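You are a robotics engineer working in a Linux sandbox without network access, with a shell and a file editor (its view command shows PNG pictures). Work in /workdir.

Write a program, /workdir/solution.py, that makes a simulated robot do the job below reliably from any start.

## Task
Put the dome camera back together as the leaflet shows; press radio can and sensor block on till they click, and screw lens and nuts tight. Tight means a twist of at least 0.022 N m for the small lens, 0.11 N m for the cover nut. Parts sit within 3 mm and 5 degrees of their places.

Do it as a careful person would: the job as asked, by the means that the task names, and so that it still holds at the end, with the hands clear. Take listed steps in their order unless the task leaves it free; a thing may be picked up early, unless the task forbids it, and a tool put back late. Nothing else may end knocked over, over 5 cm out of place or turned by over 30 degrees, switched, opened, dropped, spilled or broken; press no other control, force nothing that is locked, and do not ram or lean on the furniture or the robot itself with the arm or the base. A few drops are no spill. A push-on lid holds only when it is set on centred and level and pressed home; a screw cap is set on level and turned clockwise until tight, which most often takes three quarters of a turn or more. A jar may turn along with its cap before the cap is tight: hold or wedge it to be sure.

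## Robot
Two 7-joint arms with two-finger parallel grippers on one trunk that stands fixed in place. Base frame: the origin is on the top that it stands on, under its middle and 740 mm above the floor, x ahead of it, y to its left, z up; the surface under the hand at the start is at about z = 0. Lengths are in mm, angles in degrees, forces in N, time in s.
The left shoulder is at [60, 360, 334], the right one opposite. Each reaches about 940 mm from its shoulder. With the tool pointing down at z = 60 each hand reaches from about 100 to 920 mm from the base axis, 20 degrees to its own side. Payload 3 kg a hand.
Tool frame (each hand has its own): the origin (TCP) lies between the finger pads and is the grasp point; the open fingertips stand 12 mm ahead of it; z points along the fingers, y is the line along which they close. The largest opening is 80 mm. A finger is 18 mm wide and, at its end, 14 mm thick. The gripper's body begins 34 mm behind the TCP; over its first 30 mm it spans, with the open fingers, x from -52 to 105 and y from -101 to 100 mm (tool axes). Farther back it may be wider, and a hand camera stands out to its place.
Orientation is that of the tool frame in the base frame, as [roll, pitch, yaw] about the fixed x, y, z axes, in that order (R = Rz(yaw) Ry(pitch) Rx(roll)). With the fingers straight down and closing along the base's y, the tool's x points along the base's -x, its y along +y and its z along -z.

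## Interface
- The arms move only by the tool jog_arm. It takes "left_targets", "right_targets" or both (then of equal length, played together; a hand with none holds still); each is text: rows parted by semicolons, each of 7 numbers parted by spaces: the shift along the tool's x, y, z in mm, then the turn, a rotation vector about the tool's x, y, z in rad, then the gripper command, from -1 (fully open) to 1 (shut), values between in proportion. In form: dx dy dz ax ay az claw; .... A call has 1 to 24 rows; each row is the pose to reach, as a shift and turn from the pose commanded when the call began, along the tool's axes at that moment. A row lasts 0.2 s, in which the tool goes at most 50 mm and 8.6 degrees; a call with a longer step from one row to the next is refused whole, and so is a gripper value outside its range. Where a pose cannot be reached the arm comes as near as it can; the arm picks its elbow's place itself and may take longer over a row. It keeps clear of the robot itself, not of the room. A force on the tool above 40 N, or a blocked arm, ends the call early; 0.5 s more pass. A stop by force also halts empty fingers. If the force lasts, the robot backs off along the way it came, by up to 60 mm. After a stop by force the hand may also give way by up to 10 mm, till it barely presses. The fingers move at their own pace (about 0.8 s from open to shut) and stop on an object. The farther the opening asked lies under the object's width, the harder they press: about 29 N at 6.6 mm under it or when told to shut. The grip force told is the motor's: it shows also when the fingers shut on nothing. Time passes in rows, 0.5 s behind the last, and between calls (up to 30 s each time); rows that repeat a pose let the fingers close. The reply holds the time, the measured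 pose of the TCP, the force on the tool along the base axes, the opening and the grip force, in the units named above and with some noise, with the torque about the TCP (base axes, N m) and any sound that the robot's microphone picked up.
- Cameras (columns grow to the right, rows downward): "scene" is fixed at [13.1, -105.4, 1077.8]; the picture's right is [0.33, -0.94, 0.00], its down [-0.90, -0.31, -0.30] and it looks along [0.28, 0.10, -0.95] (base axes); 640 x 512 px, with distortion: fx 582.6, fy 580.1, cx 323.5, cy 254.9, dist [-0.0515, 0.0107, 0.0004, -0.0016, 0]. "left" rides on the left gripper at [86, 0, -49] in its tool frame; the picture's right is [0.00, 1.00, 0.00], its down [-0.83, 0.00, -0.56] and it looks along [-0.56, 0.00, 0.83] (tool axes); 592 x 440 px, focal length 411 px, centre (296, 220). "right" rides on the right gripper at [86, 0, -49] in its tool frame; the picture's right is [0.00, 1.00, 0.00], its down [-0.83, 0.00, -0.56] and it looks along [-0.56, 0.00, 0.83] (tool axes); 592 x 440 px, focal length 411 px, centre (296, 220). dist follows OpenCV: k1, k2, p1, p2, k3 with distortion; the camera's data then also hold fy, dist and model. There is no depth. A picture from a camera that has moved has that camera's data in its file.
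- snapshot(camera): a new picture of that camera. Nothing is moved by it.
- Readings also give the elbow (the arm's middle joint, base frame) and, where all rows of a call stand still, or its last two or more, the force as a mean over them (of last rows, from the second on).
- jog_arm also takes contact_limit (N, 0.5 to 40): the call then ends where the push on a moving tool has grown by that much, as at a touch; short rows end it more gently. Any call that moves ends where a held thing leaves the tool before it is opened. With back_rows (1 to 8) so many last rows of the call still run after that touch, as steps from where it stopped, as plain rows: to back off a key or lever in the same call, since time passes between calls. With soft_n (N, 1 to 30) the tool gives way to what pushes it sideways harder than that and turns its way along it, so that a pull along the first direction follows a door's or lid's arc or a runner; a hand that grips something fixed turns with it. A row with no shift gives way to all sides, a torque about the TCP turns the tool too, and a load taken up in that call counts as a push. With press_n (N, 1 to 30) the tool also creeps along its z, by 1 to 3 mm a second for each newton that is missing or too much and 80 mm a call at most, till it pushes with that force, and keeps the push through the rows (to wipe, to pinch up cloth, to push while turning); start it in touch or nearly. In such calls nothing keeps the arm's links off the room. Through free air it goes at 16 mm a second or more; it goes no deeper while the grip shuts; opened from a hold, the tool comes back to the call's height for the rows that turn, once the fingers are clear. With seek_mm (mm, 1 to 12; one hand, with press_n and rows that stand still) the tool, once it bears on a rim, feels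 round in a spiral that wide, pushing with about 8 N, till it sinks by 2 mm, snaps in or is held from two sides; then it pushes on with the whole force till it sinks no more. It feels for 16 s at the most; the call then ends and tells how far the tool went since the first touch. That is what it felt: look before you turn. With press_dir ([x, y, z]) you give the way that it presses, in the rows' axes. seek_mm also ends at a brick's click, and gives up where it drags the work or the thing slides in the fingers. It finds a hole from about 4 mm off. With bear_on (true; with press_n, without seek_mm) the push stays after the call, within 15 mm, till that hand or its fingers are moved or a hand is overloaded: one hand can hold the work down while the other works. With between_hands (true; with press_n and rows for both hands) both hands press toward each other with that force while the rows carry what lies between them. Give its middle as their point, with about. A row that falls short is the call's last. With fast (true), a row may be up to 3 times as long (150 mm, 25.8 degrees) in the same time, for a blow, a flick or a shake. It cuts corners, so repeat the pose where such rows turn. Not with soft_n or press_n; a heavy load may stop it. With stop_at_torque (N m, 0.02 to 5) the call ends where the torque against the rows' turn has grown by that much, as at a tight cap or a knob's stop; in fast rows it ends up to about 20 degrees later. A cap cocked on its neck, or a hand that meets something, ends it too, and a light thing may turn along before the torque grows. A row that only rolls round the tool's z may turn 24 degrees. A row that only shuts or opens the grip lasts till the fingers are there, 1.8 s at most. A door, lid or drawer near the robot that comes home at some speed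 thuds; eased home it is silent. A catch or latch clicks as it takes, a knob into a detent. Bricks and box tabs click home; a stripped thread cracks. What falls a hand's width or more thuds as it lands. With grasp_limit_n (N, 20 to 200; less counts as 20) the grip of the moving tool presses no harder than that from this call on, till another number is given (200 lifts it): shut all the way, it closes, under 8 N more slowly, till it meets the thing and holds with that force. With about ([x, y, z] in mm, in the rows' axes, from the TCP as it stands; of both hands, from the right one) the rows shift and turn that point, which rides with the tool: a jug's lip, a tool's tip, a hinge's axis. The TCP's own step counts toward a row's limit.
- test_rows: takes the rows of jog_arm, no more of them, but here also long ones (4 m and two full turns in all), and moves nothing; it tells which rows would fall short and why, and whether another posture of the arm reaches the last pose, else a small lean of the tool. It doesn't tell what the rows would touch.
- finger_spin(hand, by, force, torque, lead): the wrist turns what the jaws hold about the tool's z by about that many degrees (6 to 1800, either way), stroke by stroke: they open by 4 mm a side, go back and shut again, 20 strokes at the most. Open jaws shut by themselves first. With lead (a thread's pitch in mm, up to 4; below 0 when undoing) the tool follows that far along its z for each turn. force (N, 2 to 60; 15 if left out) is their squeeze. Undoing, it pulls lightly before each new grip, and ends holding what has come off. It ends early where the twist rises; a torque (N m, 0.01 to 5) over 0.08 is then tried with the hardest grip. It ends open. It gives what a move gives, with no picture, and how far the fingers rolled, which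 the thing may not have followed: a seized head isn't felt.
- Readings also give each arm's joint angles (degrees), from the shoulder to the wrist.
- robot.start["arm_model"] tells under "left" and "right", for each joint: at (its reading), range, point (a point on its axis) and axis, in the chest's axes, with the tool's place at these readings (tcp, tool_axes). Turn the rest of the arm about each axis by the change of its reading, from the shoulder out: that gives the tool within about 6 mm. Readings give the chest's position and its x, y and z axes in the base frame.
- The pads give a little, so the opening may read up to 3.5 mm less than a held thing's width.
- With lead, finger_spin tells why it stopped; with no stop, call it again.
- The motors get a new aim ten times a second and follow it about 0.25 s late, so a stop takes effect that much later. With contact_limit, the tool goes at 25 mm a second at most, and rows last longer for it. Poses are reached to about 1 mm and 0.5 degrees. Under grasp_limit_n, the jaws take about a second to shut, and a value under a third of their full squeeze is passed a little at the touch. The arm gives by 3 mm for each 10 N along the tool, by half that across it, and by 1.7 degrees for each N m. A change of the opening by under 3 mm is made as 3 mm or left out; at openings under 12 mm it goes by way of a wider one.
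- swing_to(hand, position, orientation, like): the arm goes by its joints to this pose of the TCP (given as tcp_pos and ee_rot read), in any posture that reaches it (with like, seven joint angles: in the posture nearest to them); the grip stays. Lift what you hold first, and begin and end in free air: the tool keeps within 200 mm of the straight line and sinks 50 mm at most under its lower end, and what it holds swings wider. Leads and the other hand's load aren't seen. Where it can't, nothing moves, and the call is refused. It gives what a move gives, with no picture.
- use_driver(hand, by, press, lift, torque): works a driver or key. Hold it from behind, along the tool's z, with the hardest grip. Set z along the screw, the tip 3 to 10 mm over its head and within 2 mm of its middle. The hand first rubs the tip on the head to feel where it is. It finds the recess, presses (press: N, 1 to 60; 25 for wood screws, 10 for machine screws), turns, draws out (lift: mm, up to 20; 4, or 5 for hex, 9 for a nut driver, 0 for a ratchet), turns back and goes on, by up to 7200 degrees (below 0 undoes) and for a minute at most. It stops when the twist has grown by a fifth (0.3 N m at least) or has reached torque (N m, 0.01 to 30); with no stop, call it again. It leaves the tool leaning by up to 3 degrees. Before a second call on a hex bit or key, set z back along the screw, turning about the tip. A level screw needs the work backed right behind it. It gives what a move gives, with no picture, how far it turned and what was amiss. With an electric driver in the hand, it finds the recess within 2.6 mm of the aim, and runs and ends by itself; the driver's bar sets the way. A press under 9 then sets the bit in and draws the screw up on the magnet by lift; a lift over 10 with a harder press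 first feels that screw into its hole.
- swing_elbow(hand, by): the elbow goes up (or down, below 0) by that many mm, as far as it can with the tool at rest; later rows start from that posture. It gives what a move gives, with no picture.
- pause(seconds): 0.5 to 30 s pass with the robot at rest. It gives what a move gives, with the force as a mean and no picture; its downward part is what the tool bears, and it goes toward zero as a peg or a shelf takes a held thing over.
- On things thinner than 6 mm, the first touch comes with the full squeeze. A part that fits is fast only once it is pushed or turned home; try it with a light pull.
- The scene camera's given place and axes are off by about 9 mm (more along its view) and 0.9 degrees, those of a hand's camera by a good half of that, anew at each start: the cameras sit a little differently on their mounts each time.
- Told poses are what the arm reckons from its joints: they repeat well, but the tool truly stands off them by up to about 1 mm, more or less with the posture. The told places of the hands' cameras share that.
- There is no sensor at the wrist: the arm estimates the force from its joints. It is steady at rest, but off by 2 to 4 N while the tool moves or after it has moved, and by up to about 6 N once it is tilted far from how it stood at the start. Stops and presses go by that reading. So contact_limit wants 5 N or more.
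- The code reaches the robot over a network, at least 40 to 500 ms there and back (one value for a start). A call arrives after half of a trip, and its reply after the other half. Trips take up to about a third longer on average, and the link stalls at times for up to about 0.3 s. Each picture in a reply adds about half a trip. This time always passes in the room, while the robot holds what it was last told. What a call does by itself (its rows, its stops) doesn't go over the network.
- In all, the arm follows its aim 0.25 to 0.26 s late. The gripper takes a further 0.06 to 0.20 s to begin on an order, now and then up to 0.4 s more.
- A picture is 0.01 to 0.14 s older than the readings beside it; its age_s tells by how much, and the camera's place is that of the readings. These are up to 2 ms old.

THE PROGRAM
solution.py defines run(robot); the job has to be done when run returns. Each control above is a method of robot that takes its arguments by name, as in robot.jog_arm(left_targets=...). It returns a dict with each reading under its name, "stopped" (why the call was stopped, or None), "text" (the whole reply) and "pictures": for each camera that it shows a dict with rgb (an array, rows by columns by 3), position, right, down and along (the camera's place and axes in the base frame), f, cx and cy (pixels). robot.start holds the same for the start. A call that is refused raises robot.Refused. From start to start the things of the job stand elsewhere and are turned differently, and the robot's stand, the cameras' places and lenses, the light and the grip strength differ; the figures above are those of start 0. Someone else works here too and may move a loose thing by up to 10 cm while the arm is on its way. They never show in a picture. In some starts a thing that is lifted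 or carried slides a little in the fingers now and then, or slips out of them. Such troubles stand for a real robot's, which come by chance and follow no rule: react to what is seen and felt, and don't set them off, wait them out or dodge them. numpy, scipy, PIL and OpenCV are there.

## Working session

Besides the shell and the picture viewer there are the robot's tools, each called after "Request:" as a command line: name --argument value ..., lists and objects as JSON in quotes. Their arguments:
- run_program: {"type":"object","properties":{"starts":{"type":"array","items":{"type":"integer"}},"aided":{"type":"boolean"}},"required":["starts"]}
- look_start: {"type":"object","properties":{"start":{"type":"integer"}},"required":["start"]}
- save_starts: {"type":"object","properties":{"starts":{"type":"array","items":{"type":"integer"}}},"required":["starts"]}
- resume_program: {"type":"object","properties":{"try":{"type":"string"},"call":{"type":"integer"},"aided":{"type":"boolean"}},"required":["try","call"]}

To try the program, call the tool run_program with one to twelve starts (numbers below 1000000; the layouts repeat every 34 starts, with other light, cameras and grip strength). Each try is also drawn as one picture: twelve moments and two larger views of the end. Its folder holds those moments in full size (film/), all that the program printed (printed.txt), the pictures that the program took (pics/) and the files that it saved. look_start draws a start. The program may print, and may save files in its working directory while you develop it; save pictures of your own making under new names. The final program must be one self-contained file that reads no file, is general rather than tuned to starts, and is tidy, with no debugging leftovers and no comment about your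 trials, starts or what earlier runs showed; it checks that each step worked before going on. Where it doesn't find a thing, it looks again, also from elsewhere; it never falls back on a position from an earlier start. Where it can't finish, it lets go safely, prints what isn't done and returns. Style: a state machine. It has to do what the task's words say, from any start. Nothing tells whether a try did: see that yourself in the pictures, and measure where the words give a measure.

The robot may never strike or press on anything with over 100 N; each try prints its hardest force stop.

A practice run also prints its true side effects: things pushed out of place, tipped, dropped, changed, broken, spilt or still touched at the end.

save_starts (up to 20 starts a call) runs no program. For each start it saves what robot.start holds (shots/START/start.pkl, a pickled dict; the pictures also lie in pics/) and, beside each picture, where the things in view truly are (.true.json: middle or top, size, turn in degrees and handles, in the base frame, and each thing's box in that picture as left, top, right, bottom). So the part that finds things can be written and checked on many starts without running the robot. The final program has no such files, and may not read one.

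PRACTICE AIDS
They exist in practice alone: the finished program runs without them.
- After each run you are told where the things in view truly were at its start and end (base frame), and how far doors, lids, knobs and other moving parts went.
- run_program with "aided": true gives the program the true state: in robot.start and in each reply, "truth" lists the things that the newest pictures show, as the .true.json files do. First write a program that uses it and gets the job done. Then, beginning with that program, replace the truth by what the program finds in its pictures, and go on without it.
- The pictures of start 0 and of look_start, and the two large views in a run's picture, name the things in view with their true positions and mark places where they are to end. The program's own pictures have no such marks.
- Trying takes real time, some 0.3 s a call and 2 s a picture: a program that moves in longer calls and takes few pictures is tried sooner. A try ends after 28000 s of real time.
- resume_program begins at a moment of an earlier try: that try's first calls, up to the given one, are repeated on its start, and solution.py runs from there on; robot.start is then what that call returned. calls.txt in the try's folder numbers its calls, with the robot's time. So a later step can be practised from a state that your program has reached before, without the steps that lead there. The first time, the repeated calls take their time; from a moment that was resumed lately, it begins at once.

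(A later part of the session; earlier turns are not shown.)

View /workdir/pics/m.png

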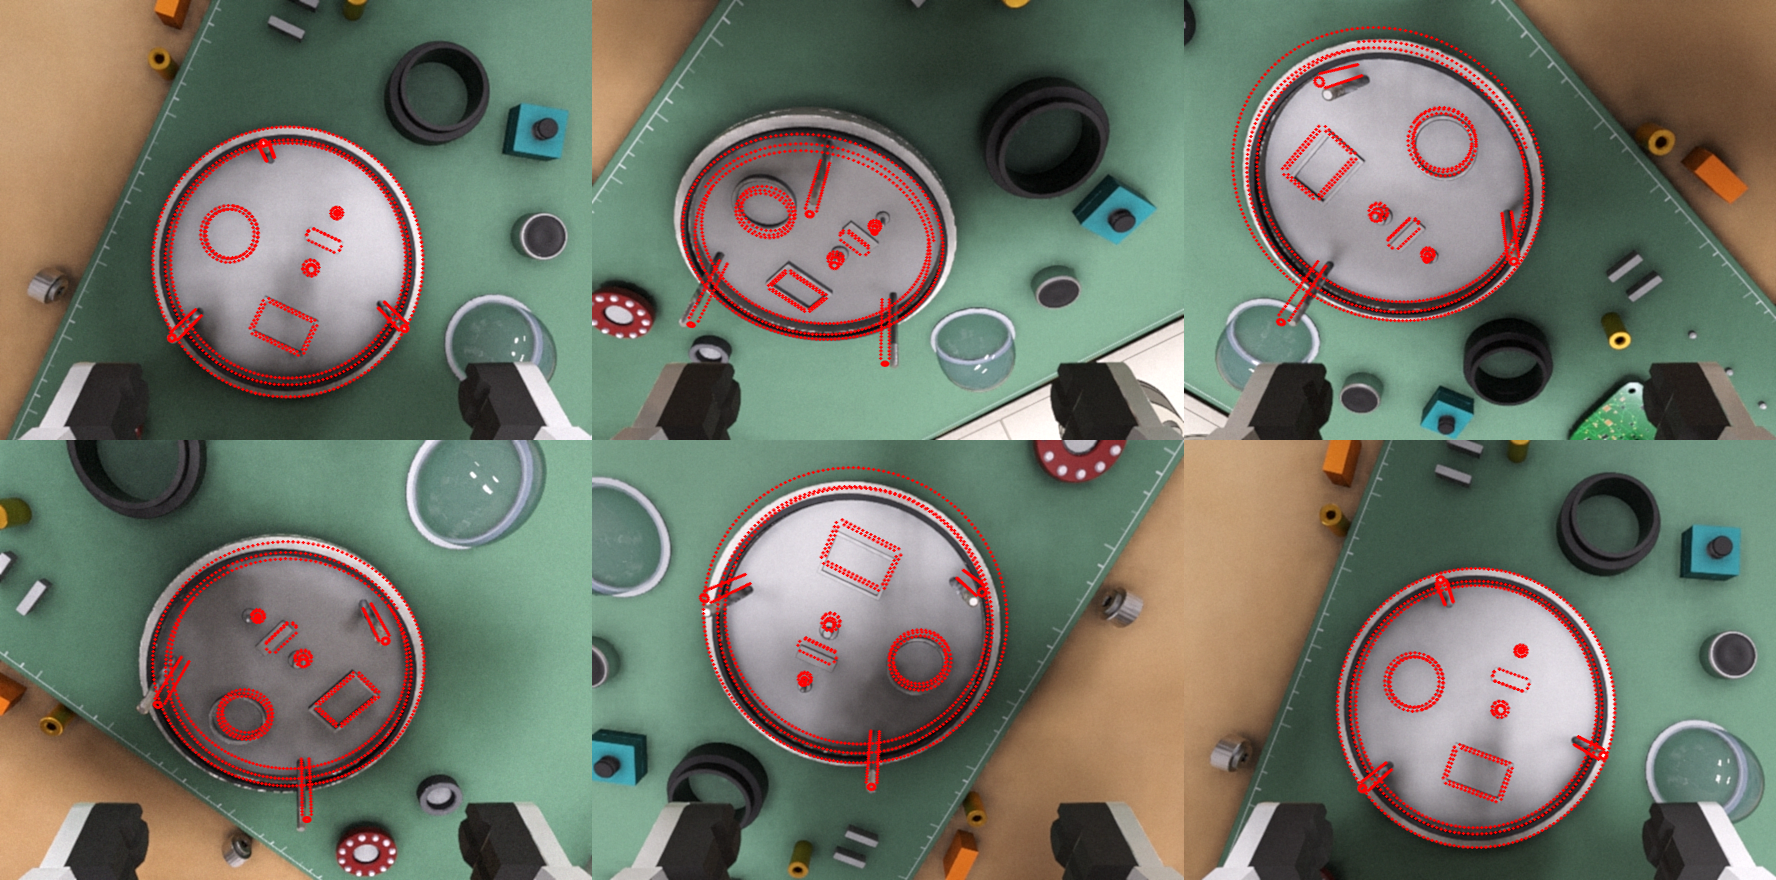

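```bash
cd /workdir; wc -l src/*.py; cat src/i_job.py | sed -n 1,330p
```

```text
    92 src/a_geom.py
   116 src/b_arm.py
   178 src/c_shapes.py
   226 src/d_view.py
   176 src/e_parts.py
   284 src/f_room.py
   167 src/g_drive.py
   323 src/h_plan.py
   612 src/i_job.py
  2174 total


# ---------------------------------------------------------------- calibrating the hands' cameras

# Views of the dome base as (yaw, pitch, distance, offset of the aim).
CALIBRATION_VIEWS = ((-45, 34, 230, (0, 0)), (-45, 0, 215, (20, 20)), (45, 10, 215, (-20, 20)),
                     (-135, 10, 215, (20, -20)), (135, 15, 215, (-20, -20)), (-90, 50, 225, (0, 0)))


def find_base(view):
    """(likeness, pose) of the dome base's rim, which stands near the middle of the mat."""
    mat = np.argwhere(cv2.blur(view.colours["mat"], (15, 15)) > 0.9)[:, ::-1]
    middle = np.median(view.on_level(mat, MAT_TOP), 0) if len(mat) else np.zeros(3)
    spots = view.on_level(hue_peaks(BASE, view)[:12], MAT_TOP)
    found = [sought(BASE_RIM, view, Pose(spot), 45) for spot in (middle, *spots)]
    return max(found, key=lambda pair: pair[0] - max(0.0, norm(pair[1].p - middle) - 120) / 500)


def calibrated(views, base):
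    """(mount, pose of the base, support) that make all views of the dome base agree."""
    seen = []
    for view in views:
        depths = [base.shifted(depth * view.camera.R[:, 2]) for depth in range(-18, 19, 2)]
        _, pose = max((sought(BASE_RIM, view, pose, 48) for pose in depths), key=lambda pair: pair[0])
        if not seen:
            base = Pose(base.p, spun_to_keys(BASE, view, pose).R)
        seen.append(Fit(BASE.shape, [view], Pose(pose.p, base.R), (5, 5, 8, 0, 0, 2), (4, 3, 2, 2)).pose.p)
    rows = np.vstack([*(np.c_[-view.tool.R, np.eye(3)] for view in views), vec(0, 0, 0, 0, 0, 3)])
    shift, place = np.linalg.lstsq(rows, np.r_[np.ravel(seen), 3 * MAT_TOP], rcond=None)[0].reshape(2, 3)
    mount, base = GIVEN_MOUNT.shifted(shift), Pose(place, base.R)

    def placed(x, view):
        return base.nudged(np.r_[x[6:9], 0, 0, x[9]]), view.tool * mount.nudged(x[:6])

    x, support, _ = fit_edges(BASE.shape, views, placed, (5, 5, 5, 0.01, 0.01, 0.01, 5, 5, 0.3, 0.02), (5, 4, 3, 2, 2))
    return mount.nudged(x[:6]), placed(x, views[0])[0], support


# ---------------------------------------------------------------- the job

# Where the hands look for parts, about the dome base: at first, and when one is missing.
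SURVEY_SPOTS = ((110, 330), (-160, 290), (-170, 90), (110, 110), (110, -110), (-170, -90), (-160, -290), (110, -330))
SEARCH_SPOTS = (*SURVEY_SPOTS, *product((-30, -250, 170), (-430, -210, 0, 210, 430)))
TOUCH, CLICK_FORCES = 6.0, (22.0, 30.0)
SEATED = 2.0
WIGGLES = (1.3, 2.3)
STROKE, STROKE_PLAY = 230.0, 5.5
MOST_SETBACKS = 10


class Attempt:
    """How far the work on one part has come.

    placed: it has been let go on the assembly. fast: it has clicked or is tight. sighted: the assembly has been
    seen anew for it. turned: the degrees that it has been screwed on by. unsearched: where it has yet to be sought.
    """

    def __init__(self):
        self.setbacks = self.stagings = self.turned = 0
        self.placed = self.fast = self.sighted = False
        self.unsearched = list(SEARCH_SPOTS)


class Job:
    """A state machine: each state is a method that returns the next one, or raises a Setback."""

    def __init__(self, robot):
        self.body, self.room = Body(robot), Room()
        self.pilot = Pilot(self.body, self.room)
        self.steps, self.attempt = list(STEPS), Attempt()
        self.uncalibrated = list(self.body.hands)
        self.thing = self.plan = self.views = None
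        self.doubted, self.failed = [], []

    def run(self):
        state = self.wake
        while state and self.attempt.setbacks < MOST_SETBACKS + 6:
            state = self.advance(state)
        for step in self.steps:
            print(f"Not done: {step.kind.name}")

    def advance(self, state):
        try:
            return state()
        except (Setback, ValueError, cv2.error) as setback:
            print(f"Setback: {setback}")
            self.attempt.setbacks += 1
            return self.recover

    @property
    def step(self):
        return self.steps[0]

    @property
    def hand(self):
        return self.plan.hand

    @property
    def host(self):
        return next(thing for thing in self.room.fitted if thing.kind is self.step.host)

    @property
    def landmark(self):
        """The topmost of the large parts of the assembly."""
        return [thing for thing in self.room.fitted if thing.kind in (BASE, MAINBOARD, COVER)][-1]

    @property
    def goal(self):
        return self.host.pose * self.step.place

    def around(self, *without):
        return [thing.body for thing in self.room.fitted if thing not in without]

    def carried(self, view):
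        return [(hand.held.kind.shape, view.tool * hand.held.pose) for hand in self.body.hands if hand.held]

    def look_at(self, target, distance, hands=None, **directions):
        """(hand, view) of the target from above, or None where no hand can take one."""
        found = self.pilot.viewpoint(hands or self.body.hands, target, distance, **directions)
        if not found:
            return None
        self.pilot.travel(*found)
        return found[0], found[0].look()

    def look_again(self, hand, target, distance):
        """A view of the target from another side than the hand is on, or None."""
        yaw = Pose(R=hand.pose.R @ pointing_down()).yaw
        look = self.look_at(target, distance, [hand], pitches=(0, 10, -12, 22),
                            yaws=[yaw + change for change in (60, -60, 90, -90, 35, -35, 130, -130)])
        return look and look[1]

    # Getting to know the scene

    def wake(self):
        for hand in self.body.hands:
            self.pilot.swing(hand, ASIDE)
        return self.locate

    def locate(self):
        view = self.body.overview()
        view.cast = colour_cast([view])
        likeness, pose = find_base(view)
        if likeness < 0.2:
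            raise Setback("the dome base is not in sight")
        self.room.board, self.room.fitted = pose, [Thing(BASE, pose)]
        self.uncalibrated = list(self.body.hands)
        return self.calibrate

    def calibrate(self):
        hand, base = self.uncalibrated[0], self.room.fitted[0]
        hand.mount, hand.offset = GIVEN_MOUNT, np.zeros(3)
        mirror = np.sign(hand.arm.shoulder[1])
        looks = [self.look_at(base.pose.p + (*aim, 17), distance, [hand], yaws=[mirror * yaw + change for change in (0, 20, -20)],
                              pitches=[pitch, pitch - 12]) for yaw, pitch, distance, aim in CALIBRATION_VIEWS]
        views = [view for _, view in filter(None, looks)]
        if len(views) < 4:
            raise Setback(f"the {hand.name} camera cannot view the dome base")
        hand.cast = colour_cast(views)
        for view in views:
            view.cast = hand.cast
        mount, pose, support = calibrated(views, base.pose)
        first = len(self.uncalibrated) == len(HANDS)
        if support < 0.5 or not (first or norm(base.pose.p - pose.p) < 6):
            raise Setback(f"the {hand.name} camera's views of the dome base disagree")
        if first:
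            base.pose = flat(*pose.p[:2], MAT_TOP, pose.yaw)
            self.room.board = Pose(base.pose.p)
        hand.mount, hand.offset = mount, base.pose.p - pose.p
        self.uncalibrated.remove(hand)
        return self.calibrate if self.uncalibrated else self.survey

    def note(self, view):
        """Adds the parts in the view to the known loose ones."""
        wanted = [step.kind for step in self.steps]
        things = spot_things(view, dict.fromkeys(wanted), self.room)
        for thing in things:
            thing.score -= 0.25 * sum(kind is thing.kind and norm(spot - thing.middle[:2]) < 12 for kind, spot in self.doubted)
        self.room.loose = sifted(self.room.loose + things, wanted)

    def scan(self, spot, **directions):
        look = self.look_at(self.room.board((*spot, 0)), 330, **directions)
        if look:
            self.note(look[1])

    def survey(self):
        for spot in SURVEY_SPOTS:
            self.scan(spot)
        return self.choose

    def candidates(self):
        return sorted((thing for thing in self.room.loose if thing.kind is self.step.kind), key=lambda thing: -thing.score)

    def search(self):
        """Looks for the missing part where it was last seen for sure, and goes on from spot to spot."""
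        spots = self.attempt.unsearched
        if self.thing and self.thing.score >= CONVINCING:
            last = self.room.board.inv()(self.thing.middle)[:2]
            spots[:] = [last, *sorted(spots, key=lambda spot: norm(spot - last))]
        while spots:
            self.scan(spots.pop(0), yaws=[yaw + 45 * self.attempt.setbacks for yaw in range(0, 360, 30)])
            if self.candidates():
                return self.choose
        self.attempt.unsearched, self.doubted = list(SEARCH_SPOTS), []
        raise Setback(f"the {self.step.kind.name} is not in sight")

    def sight(self, view, thing, guess=None, hiding=()):
        """Corrects the place of the whole assembly by where the view shows this part of it; tells whether it does."""
        fit = sighting(thing.kind, view, guess or thing.pose, [*self.around(thing), *self.carried(view), *hiding])
        seen = fit.count > 100 and fit.support > (0.45 if thing.kind in (MAINBOARD, LINER) else 0.33)
        if seen:
            self.room.move_assembly(thing.pose, fit.pose)
        return seen

    def relocate(self):
        """Looks for the assembly from higher up, since it is not seen where it stood."""
        landmark, before = self.landmark, self.landmark.pose
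        look = self.look_at(landmark.middle, 340, [self.hand], yaws=[yaw + 45 * self.attempt.setbacks for yaw in range(0, 360, 30)])
        if not look:
            raise Setback("the hand cannot look at the assembly")
        view = look[1]
        _, guess = max((sought(landmark.kind.shape, view, before * flat(0, 0, 0, yaw), 120, self.carried(view))
                        for yaw in range(-45, 46, 3)), key=lambda pair: pair[0])
        if not (self.sight(view, landmark) or self.sight(view, landmark, guess)):
            raise Setback("the assembly is not in sight")
        self.attempt.sighted = norm(landmark.pose.p - before.p) < 10 and landmark.pose.angle_to(before) < 10
        if self.hand.held:
            return self.carry if self.attempt.sighted else self.stage
        return self.inspect

    # Taking a part

    def grasps(self):
        return Grasps(self.pilot, self.room.imagined([self.thing]), self.goal if self.wanted else None, self.failed)

    def fetching_cost(self, thing, gone=None, fitted=()):
        """What it would cost to take the Thing with another one gone, or with more parts fitted."""
        plan = Grasps(self.pilot, self.room.imagined([thing, gone], fitted), None, []).fetch(thing, self.body.hands)
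        return plan.cost if plan else np.inf

    def hemmed_in(self):
        """A part for a later step that will be hard to take once the next one is fitted, or None."""
        fitted = Thing(self.step.kind, self.goal)
        near = [thing for thing in self.room.loose if thing.kind is not fitted.kind and thing.score > 0.7
                and norm(thing.middle - fitted.middle) < 2 * fitted.kind.radius and self.attempt.setbacks < 3]
        return next((thing for thing in near if self.fetching_cost(thing, fitted=[fitted]) > self.fetching_cost(thing) + 120), None)

    def choose(self):
        if not self.steps:
            return self.finish
        if not self.candidates():
            return self.search
        self.thing = self.hemmed_in() or self.candidates()[0]
        return self.inspect

    @property
    def wanted(self):
        """Whether the part in hand is the one to fit now, rather than one to get out of the way."""
        return self.thing.kind is self.step.kind

    def doubt(self):
        """Forgets the part looked for, and trusts less what is seen there."""
        self.room.loose = [other for other in self.room.loose if other is not self.thing]
        self.doubted.append((self.thing.kind, self.thing.middle[:2]))

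    def recognised(self, thing, bar=CONVINCING):
        """Puts the Thing in the place of the one looked for; tells whether it is convincing and of that kind."""
        score = thing.score * apartness(thing, self.views[0], self.around()) * self.room.open_ground(thing.middle[None])[0]
        real = score >= bar * (1 if thing.kind.hue == "grey" else 0.7)
        if real and thing.kind is self.thing.kind:
            self.room.loose = [other for other in self.room.loose if other is not self.thing] + [thing]
            self.thing = thing
            return True
        self.doubt()
        self.room.loose += [thing] if real else []
        return False

    def rivals(self, thing):
        """The kinds still to come that may be taken for this doubtful Thing."""
        kinds = dict.fromkeys(step.kind for step in self.steps if thing.score < 0.9 and step.kind is not thing.kind)
        return [kind for kind in kinds if kind.hue == thing.kind.hue and 0.75 < kind.radius / thing.kind.radius < 1.33]

    def planned(self, hands):
        """Plans how to take the part; tells whether there is a way."""
        plan = self.grasps().plan(self.thing, hands, 180 + 400 * self.attempt.stagings)
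        self.plan = plan or self.plan
        return bool(plan)

    def inspect(self):
        kind, spot = self.thing.kind, self.thing.middle
        look = self.look_at(spot, 165 + 1.1 * kind.radius, pitches=(22, 34, 10, 48, 0, -12)) or self.look_at(spot, 280)
        if not look:
            self.doubt()
            raise Setback(f"no hand can look at the {kind.name}")
        hand, view = look
        self.views = [view]
        thing = identify(kind, self.views, spot, self.room, 14, self.around())
        if thing.score > 0.6 * CONVINCING and (thing.pose.tilt > 0.1 or thing.score < 0.8):
            self.views += filter(None, [self.look_again(hand, thing.middle, 165 + 1.1 * kind.radius)])
            thing = identify(kind, self.views, thing.middle, self.room, 6, self.around())
        outward = unit((spot - self.room.board.p) * X)
        thing = thing.topped(2 * Z + (self.thing.pose.R[:, 2] if self.attempt.stagings else outward))
        rivals = [identify(rival, self.views, thing.middle, self.room, 6, self.around()) for rival in self.rivals(thing)]
        if not self.recognised(max([thing, *rivals], key=lambda option: credit(option, self.room) + 0.1 * (option is thing))):
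            return self.search
        if not self.planned(self.body.hands):
            return self.unblock
        return self.preview if kind is COVER and self.plan.direct else self.approach

    def unblock(self):
        """Turns to a neighbour that keeps the hand from the part, if there is one."""
        thing = self.thing
        near = [other for other in self.room.loose if other is not thing and norm(other.middle - thing.middle) < 140]
        for other in sorted(near, key=lambda other: norm(other.middle - thing.middle)):
            if self.attempt.setbacks < MOST_SETBACKS - 2 and self.fetching_cost(thing, gone=other) < np.inf:
                self.attempt.setbacks += 1
                self.thing = other
                return self.inspect
        self.doubt()
        raise Setback(f"no grasp fits the {thing.kind.name}")

    def preview(self):
        """Sights the assembly with the hand still empty, before a part that will hide it."""
        self.pilot.travel(self.hand, self.plan.put.q)
        self.attempt.sighted = self.sight(self.hand.look(), self.host) or self.attempt.sighted
        return self.approach if self.attempt.sighted else self.relocate

    def approach(self):
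        """Looks once more from right above the grasp."""
        self.pilot.travel(self.hand, self.plan.pick.q)
        self.views = [self.views[0], self.hand.look()]
```

```bash
cd /workdir; cat src/h_plan.py
```

```text
# ---------------------------------------------------------------- moving through the room

PARKED = vec(35, -40, 0, 85, 0, 100, 0)
ASIDE = vec(0, -40, 0, 100, 0, 90, 0)
HEADROOM = 12.0
ARM_SPACING = 40.0
# Room wanted on the way: to the camera post, the furniture, the parts below, the other arm and the arm itself.
WAY_MARGINS = vec(38, 8, 8, 8, 8)
LIFTING = vec(0, -14, 0, -10, 0, 8, 0)


def outfit(gap, held=None):
    """Balls over the hand, its fingers and the Thing that they hold, in tool axes."""
    balls = [HAND_BALLS, finger_balls(gap)]
    if held:
        skin = held.pose(held.kind.skin[::1 + len(held.kind.skin) // 60])
        balls.append(np.c_[skin, np.full(len(skin), 2.0)])
    return np.vstack(balls)


def placed_balls(pose, balls):
    return np.c_[pose(balls[:, :3]), balls[:, 3]]


class Pilot:
    """Finds postures and ways that keep clear of the room and of the robot itself, and takes them."""

    def __init__(self, body, room):
        self.body, self.room, self.refused = body, room, []

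    def leeway(self, hand, q, balls, other_q=PARKED, airborne=True):
        """For each posture, the room that is left as in WAY_MARGINS; an airborne hand has to stay above all parts."""
        centres, radii = hand.arm.balls(q, balls)
        others, other_radii = self.body.other(hand).arm.balls(other_q)
        high = slice(7, None if airborne else len(radii) - len(balls))
        return np.column_stack([
            *(self.room.furniture_distances(centres[:, 7:]) - radii[7:]).min(2),
            (centres[:, high, 2] - radii[high]).min(1) - self.room.ceiling(),
            ball_gaps(centres[:, 10:], radii[10:], others, other_radii) - ARM_SPACING,
            ball_gaps(centres[:, FOREARM_END], radii[FOREARM_END], centres[:, TRUNK_END], radii[TRUNK_END]) - ARM_SPACING])

    def posture(self, hand, pose):
        """(cost, joint angles) of the easiest free posture for the pose, or None."""
        q = hand.arm.postures(pose)
        cost = (np.abs(q[:, 2]) + np.abs(q[:, 4]) + 8 * np.maximum(0, 15 - hand.arm.slack(q))
                + 0.15 * np.abs(q - hand.q).max(1, initial=0) + 300 * (np.abs(q[:, 0]) > 120))
        for refused in self.refused:
            cost += 300 * (np.abs(q - refused)[:, :6].max(1, initial=0) < 20)
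        easiest = np.argsort(cost)[:48:2]
        if not len(easiest):
            return None
        leeway = self.leeway(hand, q[easiest], HAND_BALLS, airborne=False).min(1)
        cost = np.where(leeway > 4, cost[easiest] + 4 * np.maximum(0, 30 - leeway), np.inf)
        return (cost.min(), q[easiest][cost.argmin()]) if np.isfinite(cost.min()) else None

    def nearest_posture(self, hand, pose, like, balls):
        q = hand.arm.postures(pose)
        q = q[np.argsort(np.abs(q - like).sum(1))[:8]]
        if len(q):
            q = q[(np.abs(q - like).max(1) < 75) & (self.leeway(hand, q, balls).min(1) > 3)]
        return q[0] if len(q) else None

    def above(self, pose, balls, up=Z):
        """The pose drawn back along up until the balls clear all parts."""
        lowest = (pose(balls[:, :3])[:, 2] - balls[:, 3]).min()
        return pose.shifted(up * max(0.0, self.room.ceiling() + HEADROOM - lowest) / up[2])

    def rise(self, hand, up=Z):
        pose = hand.pose
        goal = self.above(pose, outfit(hand.gap, hand.held), up)
        if norm(goal.p - pose.p) > 3:
            hand.go(goal, stride=25 if hand.held else 40)

    def route(self, hand, goal):
        """Postures that lead to the goal by free, straight moves of the joints."""
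        balls, other_q, start = outfit(hand.gap, hand.held), self.body.other(hand).q, hand.q

        margins = np.minimum(WAY_MARGINS, self.leeway(hand, np.array([start, goal]), balls, other_q).min(0) - 1)

        def free(a, b):
            return (self.leeway(hand, np.linspace(a, b, 3 + int(np.abs(a - b).max() / 4)), balls, other_q) > margins).all()

        def extended(ways, via):
            nearest = sorted(ways[1:], key=lambda way: norm(way[-1] - via))[:2]
            return next((way + [via] for way in (ways[0], *nearest) if free(way[-1], via)), None)

        if free(start, goal):
            return [goal]
        chance, outward, homeward = np.random.default_rng(len(self.refused)), [[start]], [[goal]]
        for spread in np.r_[np.linspace(0, 50, 200), np.tile([15, 30, 50], 300)]:
            share = chance.uniform(0.3, 0.7) if spread < 10 else chance.uniform()
            via = start + share * (goal - start) + min(1.0, 0.15 + spread / 8) * LIFTING + spread * chance.normal(size=7)
            if hand.arm.slack(via) > 6 and free(via, via):
                out, home = extended(outward, via), extended(homeward, via)
                if out and home:
                    return out[1:] + home[-2::-1]
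                outward += [out] if out else []
                homeward += [home] if home else []
        raise Setback(f"the {hand.name} arm finds no free way")

    def follow(self, hand, start, end):
        """Swings from one posture to the next; where that is refused, by halves, and short stretches in a line."""
        try:
            hand.swing(end)
        except Refusal:
            if np.abs(end - start).max() < 16:
                hand.go(hand.arm.pose(end))
            else:
                self.follow(hand, start, (start + end) / 2)
                self.follow(hand, (start + end) / 2, end)

    def swing(self, hand, q):
        if np.abs(hand.q - q).max() > 0.3:
            self.rise(hand)
            for posture in self.route(hand, q):
                self.follow(hand, hand.q, posture)
            if norm(hand.pose.p - hand.arm.pose(q).p) > 15 or hand.pose.angle_to(hand.arm.pose(q)) > 5:
                raise Setback(f"the {hand.name} arm fell short")

    def travel(self, hand, q):
        """Parks the other arm and takes this one to the posture."""
        other = self.body.other(hand)
        if np.abs(other.q - PARKED).max() > 8:
            self.swing(other, PARKED)
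        try:
            self.swing(hand, q)
        except Setback:
            self.refused.append(q)
            raise

    def viewpoint(self, hands, target, distance, yaws=range(0, 360, 30), pitches=(34, 20, 48, 6)):
        """(hand, posture) that best looks at the target, or None; the first yaw and pitch are preferred."""
        options = [(2 * abs(pitch - pitches[0]) + 0.3 * abs(wrap(yaw - yaws[0], 180)), hand, yaw, pitch)
                   for hand in hands for yaw in yaws for pitch in pitches]
        best_cost, best = np.inf, None
        for penalty, hand, yaw, pitch in sorted(options, key=lambda option: option[0]):
            pose = aimed_at(target, distance, pointing_down(yaw, pitch))
            found = penalty < best_cost and self.posture(hand, pose)
            if found and penalty + found[0] < best_cost and self.leeway(hand, found[1], outfit(FULL_GAP)).min() > 4:
                best_cost, best = penalty + found[0], (hand, found[1])
        return best


def ball_gaps(centres, radii, others, other_radii):
    squares = dot(centres, centres)[:, :, None] + dot(others, others)[:, None] - 2 * centres @ others.transpose(0, 2, 1)
    return (np.sqrt(np.maximum(squares, 0)) - radii[:, None] - other_radii).min((1, 2))


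# ---------------------------------------------------------------- choosing grasps

PICK_PLAY, RELEASE_PLAY = 10.0, 7.0
# What it costs to leave a fallen part lying, and so to take it once more.
LEFT_LYING = 260.0
PITCHES = (0, 12, -12, 24, -24, -30, 36, -35, 46, 54)


class Station:
    """A tool pose near the work, with the free pose above it and the posture there."""

    def __init__(self, cost, pose, hover, q):
        self.cost, self.pose, self.hover, self.q = cost, pose, hover, q

    @property
    def up(self):
        return unit(self.hover.p - self.pose.p + 1e-3 * Z)


class Plan:
    """How one hand takes a part and where it puts it: in its place (direct), or down on the mat for a better grasp.

    setting is the tool's pitch at which the held part stands upright.
    """

    def __init__(self, cost, hand, width, pick, put, direct, setting=0.0):
        self.cost, self.hand, self.width, self.pick, self.put = cost, hand, width, pick, put
        self.direct, self.setting = direct, setting


class Grasps:
    """Chooses among the ways to take a part, in a room that is imagined without it.

    goal is the part's place, or None if it is only to be moved. failed lists tool poses at which taking it went wrong.
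    """

    def __init__(self, pilot, room, goal, failed):
        self.pilot, self.room, self.goal, self.failed = pilot, room, goal, failed

    def station(self, hand, pose, gap, held=None):
        """A Station at the pose if the hand fits there with this opening."""
        def clearance(at):
            return self.room.clearance(placed_balls(at, outfit(gap)))

        room = clearance(pose)
        found = room > 0.2 and self.pilot.posture(hand, pose)
        if not found:
            return None
        balls, closing = outfit(gap, held), pose.R[:, 1]
        for up in (unit(Z - closing * closing[2]), -pose.R[:, 2]):
            hover = self.pilot.above(pose, balls, up)
            q = self.pilot.nearest_posture(hand, hover, found[1], balls)
            if q is not None and all(clearance(pose.shifted(mm * up)) > 0.2 for mm in (12, 30)):
                failures = sum(norm(pose.p - other.p) < 10 and abs(closing @ other.R[:, 1]) > 0.92 for other in self.failed)
                return Station(found[0] + 8 * max(0.0, 4 - room) + 300 * failures, pose, hover, q)
        return None

    def direct(self, thing, hands):
        """The best Plan that takes an upright part straight to the goal, or None."""
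        kind, best = thing.kind, None
        upright = flat(*thing.pose.p, thing.pose.yaw)
        for hand in hands:
            puts = {}
            for jaw, width in kind.closings(kind.jaws):
                grip = Pose((0, 0, kind.tips + FINGERTIP), pointing_down(jaw - 90))
                pick = self.station(hand, upright * grip, width + PICK_PLAY)
                for spin in range(0, 360, kind.symmetry or 15) if pick else ():
                    key = (jaw + spin) % 360, width
                    if key not in puts:
                        puts[key] = self.station(hand, self.goal * flat(0, 0, 0, spin) * grip, width + RELEASE_PLAY,
                                                 Thing(kind, grip.inv()))
                    put = puts[key]
                    cost = pick.cost + 1.5 * put.cost + 0.1 * np.abs(pick.q - put.q).max() if put else np.inf
                    if cost < (best.cost if best else np.inf):
                        best = Plan(cost, hand, width, pick, put, True)
        return best

    def holds(self, thing):
        """(cost, tool axes, width, pitch, pitch for setting down) for ways to take a part however it lies."""
        kind, pose, found = thing.kind, thing.pose, []
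        if not kind.symmetry and pose.tilt > LEVEL_ENOUGH:
            pose = pose * flat(0, 0, 0, math.degrees(math.atan2(pose.R[2, 1], pose.R[2, 0])))
        closings = kind.closings((0, 90, *kind.jaws))
        for (jaw, width), skew, roll in product(closings, (0, 20, -20) if len(closings) == 4 or pose.tilt > 60 else (0,), (0, 14, -14)):
            closing = pose.R @ turn(Z, jaw) @ X
            slope = math.degrees(math.asin(np.clip(closing[2], -1, 1)))
            if abs(slope - roll) > 26 or (roll and abs(slope) > 40):
                continue
            level = pointing_down(math.degrees(math.atan2(closing[1], closing[0])) - 90 + skew) @ turn(X, -roll)
            span = width + 0.3 * (abs(skew) / 20 * max(kind.section[:2]) + abs(slope - roll) / 20 * kind.height)
            lean = float(signed_angle(level[:, 1], -level[:, 2], pose.R[:, 2] - level[:, 1] * (level[:, 1] @ pose.R[:, 2])))
            for pitch in PITCHES:
                setting = float(np.clip(wrap(pitch - lean), min(PITCHES), max(PITCHES)))
                left = abs(wrap(pitch - lean) - setting)
                cost = 0.8 * abs(pitch) + 3 * abs(slope - roll) + abs(roll) + 4 * abs(skew)
                if left < kind.tipping - 10 or pose.tilt > 135:
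                    found.append((cost + 0.4 * abs(setting) + 2 * left, level @ turn(Y, pitch), span, pitch, setting))
                if 60 < pose.tilt:
                    found.append((cost + LEFT_LYING, level @ turn(Y, pitch), span, pitch, pitch))
        return sorted(found, key=lambda hold: hold[0])

    def seat_pads(self, thing, R, width, swivel):
        """(cost, tool pose) with these axes that has most of the part between the pads and leaves the hand room,
        also over the ground once it has pitched by swivel; None if there is none."""
        kind, core = thing.kind, thing.pose(thing.kind.core)
        tcps = core.mean(0) + grid(np.arange(-12, 13, 2), [0], np.arange(3, -20, -1)) @ R.T
        local = core @ R - (tcps @ R)[:, None]
        covered = np.mean((np.abs(local[..., 0]) < 8) & (np.abs(local[..., 2] - 1) < 10.5), 1)
        merit = covered - 0.02 * norm(local.mean(1))
        outer = (width + PICK_PLAY) / 2 + 14
        tips = grid([-9, 9], [-outer, -width / 2, width / 2, outer], [FINGERTIP])
        balls = np.vstack([np.c_[tips, np.full(len(tips), 1.0)], outfit(width + PICK_PLAY)])
        centres, up = tcps[:, None] + balls[:, :3] @ R.T, (R @ turn(Y, swivel) @ R.T)[2]
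        room = np.minimum(distance_to(KEEP_OUT, centres), centres @ up - (thing.pose(kind.skin) @ up).min()) - balls[:, 3]
        fits = (room.min(1) > 0.3) & (covered > 0.04)
        if kind.stepped:
            fits &= thing.pose.inv()(centres[:, :len(tips)])[..., 2].min(1) > kind.section[2] + 0.8
        if fits.any():
            room = self.room.distances(centres[fits].mean(0)) - balls[:, 3]
            near = room <= max(20, room.min())
            fits[fits] = (self.room.distances(centres[fits][:, near]) - balls[near, 3]).min(1) > 0.3
        best = np.where(fits, merit, -np.inf).argmax()
        return (400 * max(0.0, 0.35 - covered[best]), Pose(tcps[best], R)) if fits.any() else None

    def takings(self, thing, holds, hands):
        """(cost, hand, Station, width, pitch for setting down) for the best of these holds that have room."""
        found = []
        for penalty, R, width, pitch, setting in holds:
            if found and penalty > min(taking[0] for taking in found) - 25:
                break
            seated = self.seat_pads(thing, R, width, setting - pitch)
            for hand in hands if seated else ():
                pick = self.station(hand, seated[1], width + PICK_PLAY)
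                found += [(penalty + seated[0] + pick.cost, hand, pick, width, setting)] if pick else []
        return sorted(found, key=lambda taking: taking[0])

    def leads_on(self, thing):
        """Whether a part that is set down so can be stood up from there, or taken to its place if it stands."""
        hands = self.pilot.body.hands
        if thing.pose.tilt > 60:
            return self.takings(thing, [hold for hold in self.holds(thing) if hold[0] < LEFT_LYING], hands)
        return not self.goal or self.direct(Thing(thing.kind, self.room.rest(thing.kind, levelled(thing.kind, thing.pose.R),
                                                                             thing.middle)), hands)

    def setting_down(self, hand, held, width, pitch):
        """The Station for setting the held part down on a free spot of the mat, or None."""
        easiest = None
        for spot in self.room.free_spots(held.kind.radius):
            poses = [held.kind.resting(pointing_down(yaw, pitch) @ held.pose.R, spot, MAT_TOP) * held.pose.inv()
                     for yaw in range(0, 360, 30)]
            stations = sorted(filter(None, (self.station(hand, pose, width + PICK_PLAY, held) for pose in poses)),
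                              key=lambda station: station.cost)
            for station in stations[:6]:
                easiest = easiest or station
                if self.leads_on(Thing(held.kind, station.pose * held.pose)):
                    return station
        return easiest

    def fetch(self, thing, hands):
        """The best Plan that takes a part as it lies and stands it up on the mat, or None."""
        for cost, hand, pick, width, setting in self.takings(thing, self.holds(thing), hands)[:5]:
            put = self.setting_down(hand, Thing(thing.kind, pick.pose.inv() * thing.pose), width, setting)
            if put:
                return Plan(cost + put.cost, hand, width, pick, put, False, setting)
        return None

    def plan(self, thing, hands, detour):
        """The best Plan, where going by the mat costs detour more, or None."""
        direct = self.direct(thing, hands) if self.goal and thing.pose.tilt < LEVEL_ENOUGH else None
        if direct and direct.cost < detour + 20:
            return direct
        fetch = self.fetch(thing, hands)
        return fetch if fetch and not (direct and direct.cost < fetch.cost + detour) else direct
```

```bash
cd /workdir; sed -n 330,612p src/i_job.py
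```

```text
        self.views = [self.views[0], self.hand.look()]
        things = refined(self.thing.kind, self.views, self.thing.pose, self.room, self.around())
        thing = max(things, key=lambda thing: credit(thing, self.room))
        if thing.pose.tilt < 0.1:
            thing = slid(thing.kind, self.views[-1:], thing.pose, self.around())
        if not self.recognised(rated(thing.kind, self.views[-1:], thing.pose, self.around()), 0.8 * CONVINCING):
            return self.search
        return self.pick if self.planned([self.hand]) or self.planned(self.body.hands) else self.unblock

    def pick(self):
        hand, plan, station, kind = self.hand, self.plan, self.plan.pick, self.thing.kind
        self.failed.append(station.pose)
        if np.abs(hand.q - station.q).max() > 10:
            self.pilot.travel(hand, station.q)
        hand.opening = min(FULL_GAP, plan.width + PICK_PLAY)
        hand.go(station.hover)
        hand.go(station.pose.shifted(26 * station.up), stride=15)
        for height, stride in ((6, 5), (0, 2)):
            touched = hand.move(station.pose.shifted(height * station.up), stride, contact_limit=TOUCH)
            if touched and norm(hand.pose.p - station.pose.p) > (2.5 if plan.direct else 3.5):
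                self.note(self.views[0])
                raise Setback(f"the fingers met something beside the {kind.name}")
        hand.settle()
        held = hand.pose.inv() * self.thing.pose
        if kind.soft:
            closed = hand.pinch(kind.section[0] if plan.width < kind.section[0] + 6 else plan.width)
        else:
            hand.grip(0, grasp_limit_n=200)
            closed = plan.width - (5 if plan.direct else 14) < hand.gap < plan.width + (2 if plan.direct else 6)
        if not closed:
            raise Setback(f"the fingers did not close on the {kind.name}")
        self.failed.pop()
        squared = (station.pose.inv() * flat(*self.thing.pose.p, self.thing.pose.yaw)).R if plan.direct else held.R
        hand.held = Thing(kind, Pose(held.p * (1, not plan.direct, 1), squared))
        self.room.loose = [other for other in self.room.loose if other is not self.thing]
        if self.attempt.placed and self.step.thread:
            return self.screw
        self.attempt.placed = False
        hand.go(hand.pose.shifted(10 * station.up), stride=4)
        self.pilot.rise(hand, station.up)
        return self.carry

    def gripping(self, hand):
        return hand.gap > min(hand.held.kind.section[:2]) - 6

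    def check_hold(self):
        if not self.gripping(self.hand):
            raise Setback(f"the {self.thing.kind.name} has left the fingers")

    def carry(self):
        self.check_hold()
        self.pilot.travel(self.hand, self.plan.put.q)
        self.check_hold()
        return self.align if self.plan.direct else self.set_down

    def stage(self):
        """Changes the plan to setting the held part down, on a free spot or else where it lay."""
        plan = self.plan
        plan.put = self.grasps().setting_down(self.hand, self.hand.held, plan.width, plan.setting) or plan.pick
        plan.direct = False
        return self.carry

    def unhand(self):
        hand = self.hand
        if hand.held:
            self.thing, hand.held = Thing(hand.held.kind, hand.pose * hand.held.pose), None

    def withdraw(self, hand, play, up=Z):
        hand.grip(max(hand.gap, min(hand.gap, self.plan.width) + play))
        hand.go(hand.pose.shifted(12 * up), stride=5)
        self.pilot.rise(hand, up)
        hand.grip(FULL_GAP)

    def bare(self, view, spot, radius):
        """Whether nothing but mat shows round the spot."""
        span = np.arange(-radius - 8, radius + 8, 2.0)
        points = spot + grid(span, span, [0])
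        shown = view.shows(points, self.carried(view) + self.around()).reshape(len(span), -1)
        points = points[(cv2.erode(np.uint8(shown), np.ones((9, 9))).ravel() > 0) & (norm(points - spot) < radius)]
        return not len(points) or np.sum(view.sample(view.project(points), view.colours["mat"]) < 0.5) < 15

    def set_down(self):
        hand, station = self.hand, self.plan.put
        spot = (station.pose * hand.held.pose)(hand.held.kind.middle) * (1, 1, 0) + MAT_TOP * Z
        if station is not self.plan.pick and not self.bare(hand.look(), spot, hand.held.kind.radius + 14):
            self.room.taken_spots.append(spot)
            return self.stage
        hand.go(station.pose.shifted(14 * station.up), stride=20)
        hand.move(station.pose.shifted(-3 * Z), stride=3, contact_limit=5)
        self.unhand()
        self.room.loose.append(self.thing)
        self.attempt.stagings += self.wanted
        self.attempt.setbacks += self.attempt.stagings > 3 or not self.wanted
        self.withdraw(hand, PICK_PLAY + 4, station.up)
        return self.finish if self.attempt.setbacks >= MOST_SETBACKS else self.inspect if self.wanted else self.choose

    # Fitting a part

    def sight_held(self, view, hand):
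        """Corrects the held part's pose, which may have slid along the fingers; tells whether it shows there."""
        held = hand.held
        fit = max((Fit(held.kind.shape, [view], view.tool * held.pose.shifted(slide * Z), (0.04, 0.2, 1, 0, 0.05, 0.5),
                       (5, 4, 3, 2), axes=view.tool.R) for slide in np.arange(-3, 9, 1.5)), key=lambda fit: fit.support)
        if fit.support > 0.38:
            held.pose = view.tool.inv() * fit.pose
        return fit.support > 0.38

    def seat(self):
        """The tool pose that has the held part in its place, turned as near as may be to how it is held now."""
        held, goal = self.hand.held, self.goal
        spin = (goal.inv() * self.hand.pose * held.pose).yaw
        spin -= wrap(spin, held.kind.symmetry) if held.kind.symmetry else 0
        return goal * flat(0, 0, 0, spin) * held.pose.inv()

    def height(self):
        """How far the held part is above its place."""
        return self.hand.pose.p[2] - self.seat().p[2]

    def align(self):
        hand = self.hand
        hand.go(self.seat().shifted((self.step.entry + 10) * Z), stride=20)
        view = hand.look()
        if not self.sight_held(view, hand):
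            raise Setback(f"the {self.step.kind.name} does not sit in the fingers as it should")
        if not self.sight(view, self.host) and not self.attempt.sighted:
            return self.relocate
        hand.go(self.seat().shifted((self.step.entry + 6.5) * Z), stride=5)
        for lift in (5, 3.5, 2):
            miss = self.seat().shifted((self.step.entry + lift) * Z).p - hand.pose.p
            hand.go(hand.pose.shifted(miss * (0.5, 0.5, 1)))
        return self.insert

    def sink(self):
        """Lowers the held part till it bears on something; tells whether it has come down to its landing."""
        hand, step = self.hand, self.step
        depth = self.height() - step.landing + (4.0 if step.thread else 0.5 if step.kind.soft else 1.5)
        hand.move(hand.pose.shifted(-max(depth, 0.0) * Z), stride=1.8, contact_limit=TOUCH)
        self.check_hold()
        return self.height() < step.landing + SEATED

    def insert(self):
        """Sinks the part into its place; where it catches, eases it in by wider and wider circles."""
        hand, step, self.body.heard = self.hand, self.step, ""
        landed = self.sink()
        for radius in WIGGLES:
            if not landed:
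                hand.wiggle(radius, math.degrees(0.5 * radius / step.kind.radius))
                landed = self.sink()
            if not landed and self.sight_held(hand.look(), hand):
                landed = self.height() < step.landing + SEATED
        if not landed and self.attempt.setbacks >= 2:
            hand.jog([Pose()] * 2, press_n=8, seek_mm=3)
            landed = self.sink()
        if not landed and self.height() > min(step.entry - 4, 9):
            raise Setback(f"the {step.kind.name} does not go into its place")
        if step.thread and self.height() < step.landing - 3:
            raise Setback(f"the {step.kind.name} has missed its thread")
        self.room.move_assembly(self.seat(), Pose(hand.pose.p, self.seat().R))
        return self.click if step.clicks else self.screw if step.thread else self.release

    def click(self):
        for force in CLICK_FORCES:
            self.hand.jog([Pose()] * 10, press_n=force)
            if "snap" in self.body.heard:
                break
        self.hand.jog([Pose()] * 5, press_n=3)
        self.attempt.fast = "snap" in self.body.heard or self.height() < 0.6
        if not self.attempt.fast:
            raise Setback(f"the {self.step.kind.name} did not click home")
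        return self.release

    def screw(self):
        """Runs the part down its thread with a light grip, to just short of its seat."""
        hand, thread, attempt = self.hand, self.step.thread, self.attempt
        self.unhand()
        attempt.placed = True
        hand.grip(self.plan.width + STROKE_PLAY)
        hand.roll(hand.roll_left())
        while attempt.turned < 360 * thread.turns - 50:
            forth = min(STROKE, 360 * thread.turns - 30 - attempt.turned)
            stopped = hand.stroke(min(STROKE / 2 - hand.roll_left(), STROKE + 20), forth, self.plan.width + STROKE_PLAY,
                                  thread.pitch * forth / 360, grasp_limit_n=20)
            attempt.turned += forth
            if stopped or hand.gap < self.plan.width - 4:
                raise Setback(f"the {self.step.kind.name} does not run down its thread")
        return self.tighten

    def tighten(self):
        """Turns till the twist has risen twice running, with the jaws closing along the rim to keep off the middle."""
        hand, thread, risen = self.hand, self.step.thread, 0
        outward = self.goal.p - self.host.pose.p
        for _ in range(7):
            if not risen:
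                hand.grip(self.plan.width + STROKE_PLAY, grasp_limit_n=200)
                roll = hand.roll_left() - 45
                hand.roll(roll + wrap(signed_angle(Z, outward * (1, 1, 0), hand.pose.R[:, 1]) + 45 - roll, 180))
            stopped = self.body.call("finger_spin", hand=hand.name, by=90, force=thread.squeeze, torque=thread.twist,
                                     lead=thread.pitch)
            risen = risen + 1 if "twist" in (stopped or "") else 0
            if risen == 2:
                self.attempt.fast = True
                return self.release
        raise Setback(f"the {self.step.kind.name} does not get tight")

    def release(self):
        self.unhand()
        self.attempt.placed = True
        self.withdraw(self.hand, RELEASE_PLAY)
        return self.verify

    def seen_at_place(self, view):
        """The place of the part that has been let go, and the Thing that the view shows there."""
        self.sight(view, self.landmark, hiding=[self.thing.body])
        place = self.goal * flat(0, 0, 0, (self.goal.inv() * self.thing.pose).yaw)
        if self.step.thread:
            place.p[:2] = self.thing.pose.p[:2]
        return place, found_over(place, self.step, view, self.around())

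    def verify(self):
        """Looks whether the part sits in its place; one that is only near it is taken again."""
        step, attempt = self.step, self.attempt
        place, thing = self.seen_at_place(self.hand.look())
        if thing.score < PLAIN and not attempt.fast:
            view = self.look_again(self.hand, place.p, 180)
            place, thing = self.seen_at_place(view) if view else (place, thing)
        offset, seen = place.inv() * thing.pose, thing.score >= PLAIN
        home = offset.p[2] < 2.5 and norm(offset.p[:2]) < 2.2
        if attempt.fast if (step.clicks or step.thread) and (home or not seen) else seen and home:
            self.room.fitted.append(thing if seen else Thing(step.kind, place))
            self.steps.pop(0)
            self.attempt, self.thing, self.doubted, self.failed = Attempt(), None, [], []
            return self.choose
        attempt.fast, attempt.placed = False, seen
        self.thing = Thing(step.kind, thing.pose.shifted(max(0.0, step.landing - offset.p[2]) * Z * bool(step.thread)))
        if not seen:
            self.room.loose.append(self.thing)
            raise Setback(f"the {step.kind.name} is not at its place")
        put = self.plan.put
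        pose = Pose(self.thing.pose.p + (step.kind.tips + FINGERTIP) * Z, put.pose.R)
        self.plan.pick = Station(0, pose, pose.shifted((put.hover.p[2] - pose.p[2]) * Z), put.q)
        attempt.setbacks += 1
        return self.pick if attempt.setbacks < MOST_SETBACKS else self.finish

    # Trouble and the end

    def recover(self):
        """Gets the hands into free air and decides where to go on."""
        attempt, lost = self.attempt, False
        for hand in self.body.hands:
            if hand.held and not (self.gripping(hand) and (not hand.held.kind.soft or self.sight_held(hand.look(), hand))):
                self.thing = Thing(hand.held.kind, self.room.rest(hand.held.kind, np.eye(3), hand.pose.p), CONVINCING)
                self.room.loose.append(self.thing)
                hand.held, lost = None, True
            if hand.held or hand.gap > FULL_GAP - 1:
                self.pilot.rise(hand)
            else:
                self.withdraw(hand, RELEASE_PLAY)
        if self.plan and self.hand.held:
            if attempt.setbacks > MOST_SETBACKS + 1:
                return self.abandon
            return self.carry if attempt.setbacks % 2 and attempt.setbacks < MOST_SETBACKS else self.stage
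        if attempt.setbacks >= MOST_SETBACKS:
            return self.finish
        if self.uncalibrated:
            return self.wake
        return self.verify if attempt.placed else self.inspect if lost else self.choose

    def abandon(self):
        """Lowers a part that cannot be taken anywhere till it bears on what is below, and lets go of it."""
        self.hand.move(self.hand.pose.shifted(-self.hand.pose.p[2] * Z), stride=4, contact_limit=TOUCH)
        self.unhand()
        self.withdraw(self.hand, PICK_PLAY)
        return self.finish

    def finish(self):
        self.attempt.setbacks = max(self.attempt.setbacks, MOST_SETBACKS)
        for hand in self.body.hands:
            self.pilot.swing(hand, PARKED)
        return None


def run(robot):
    Job(robot).run()
```

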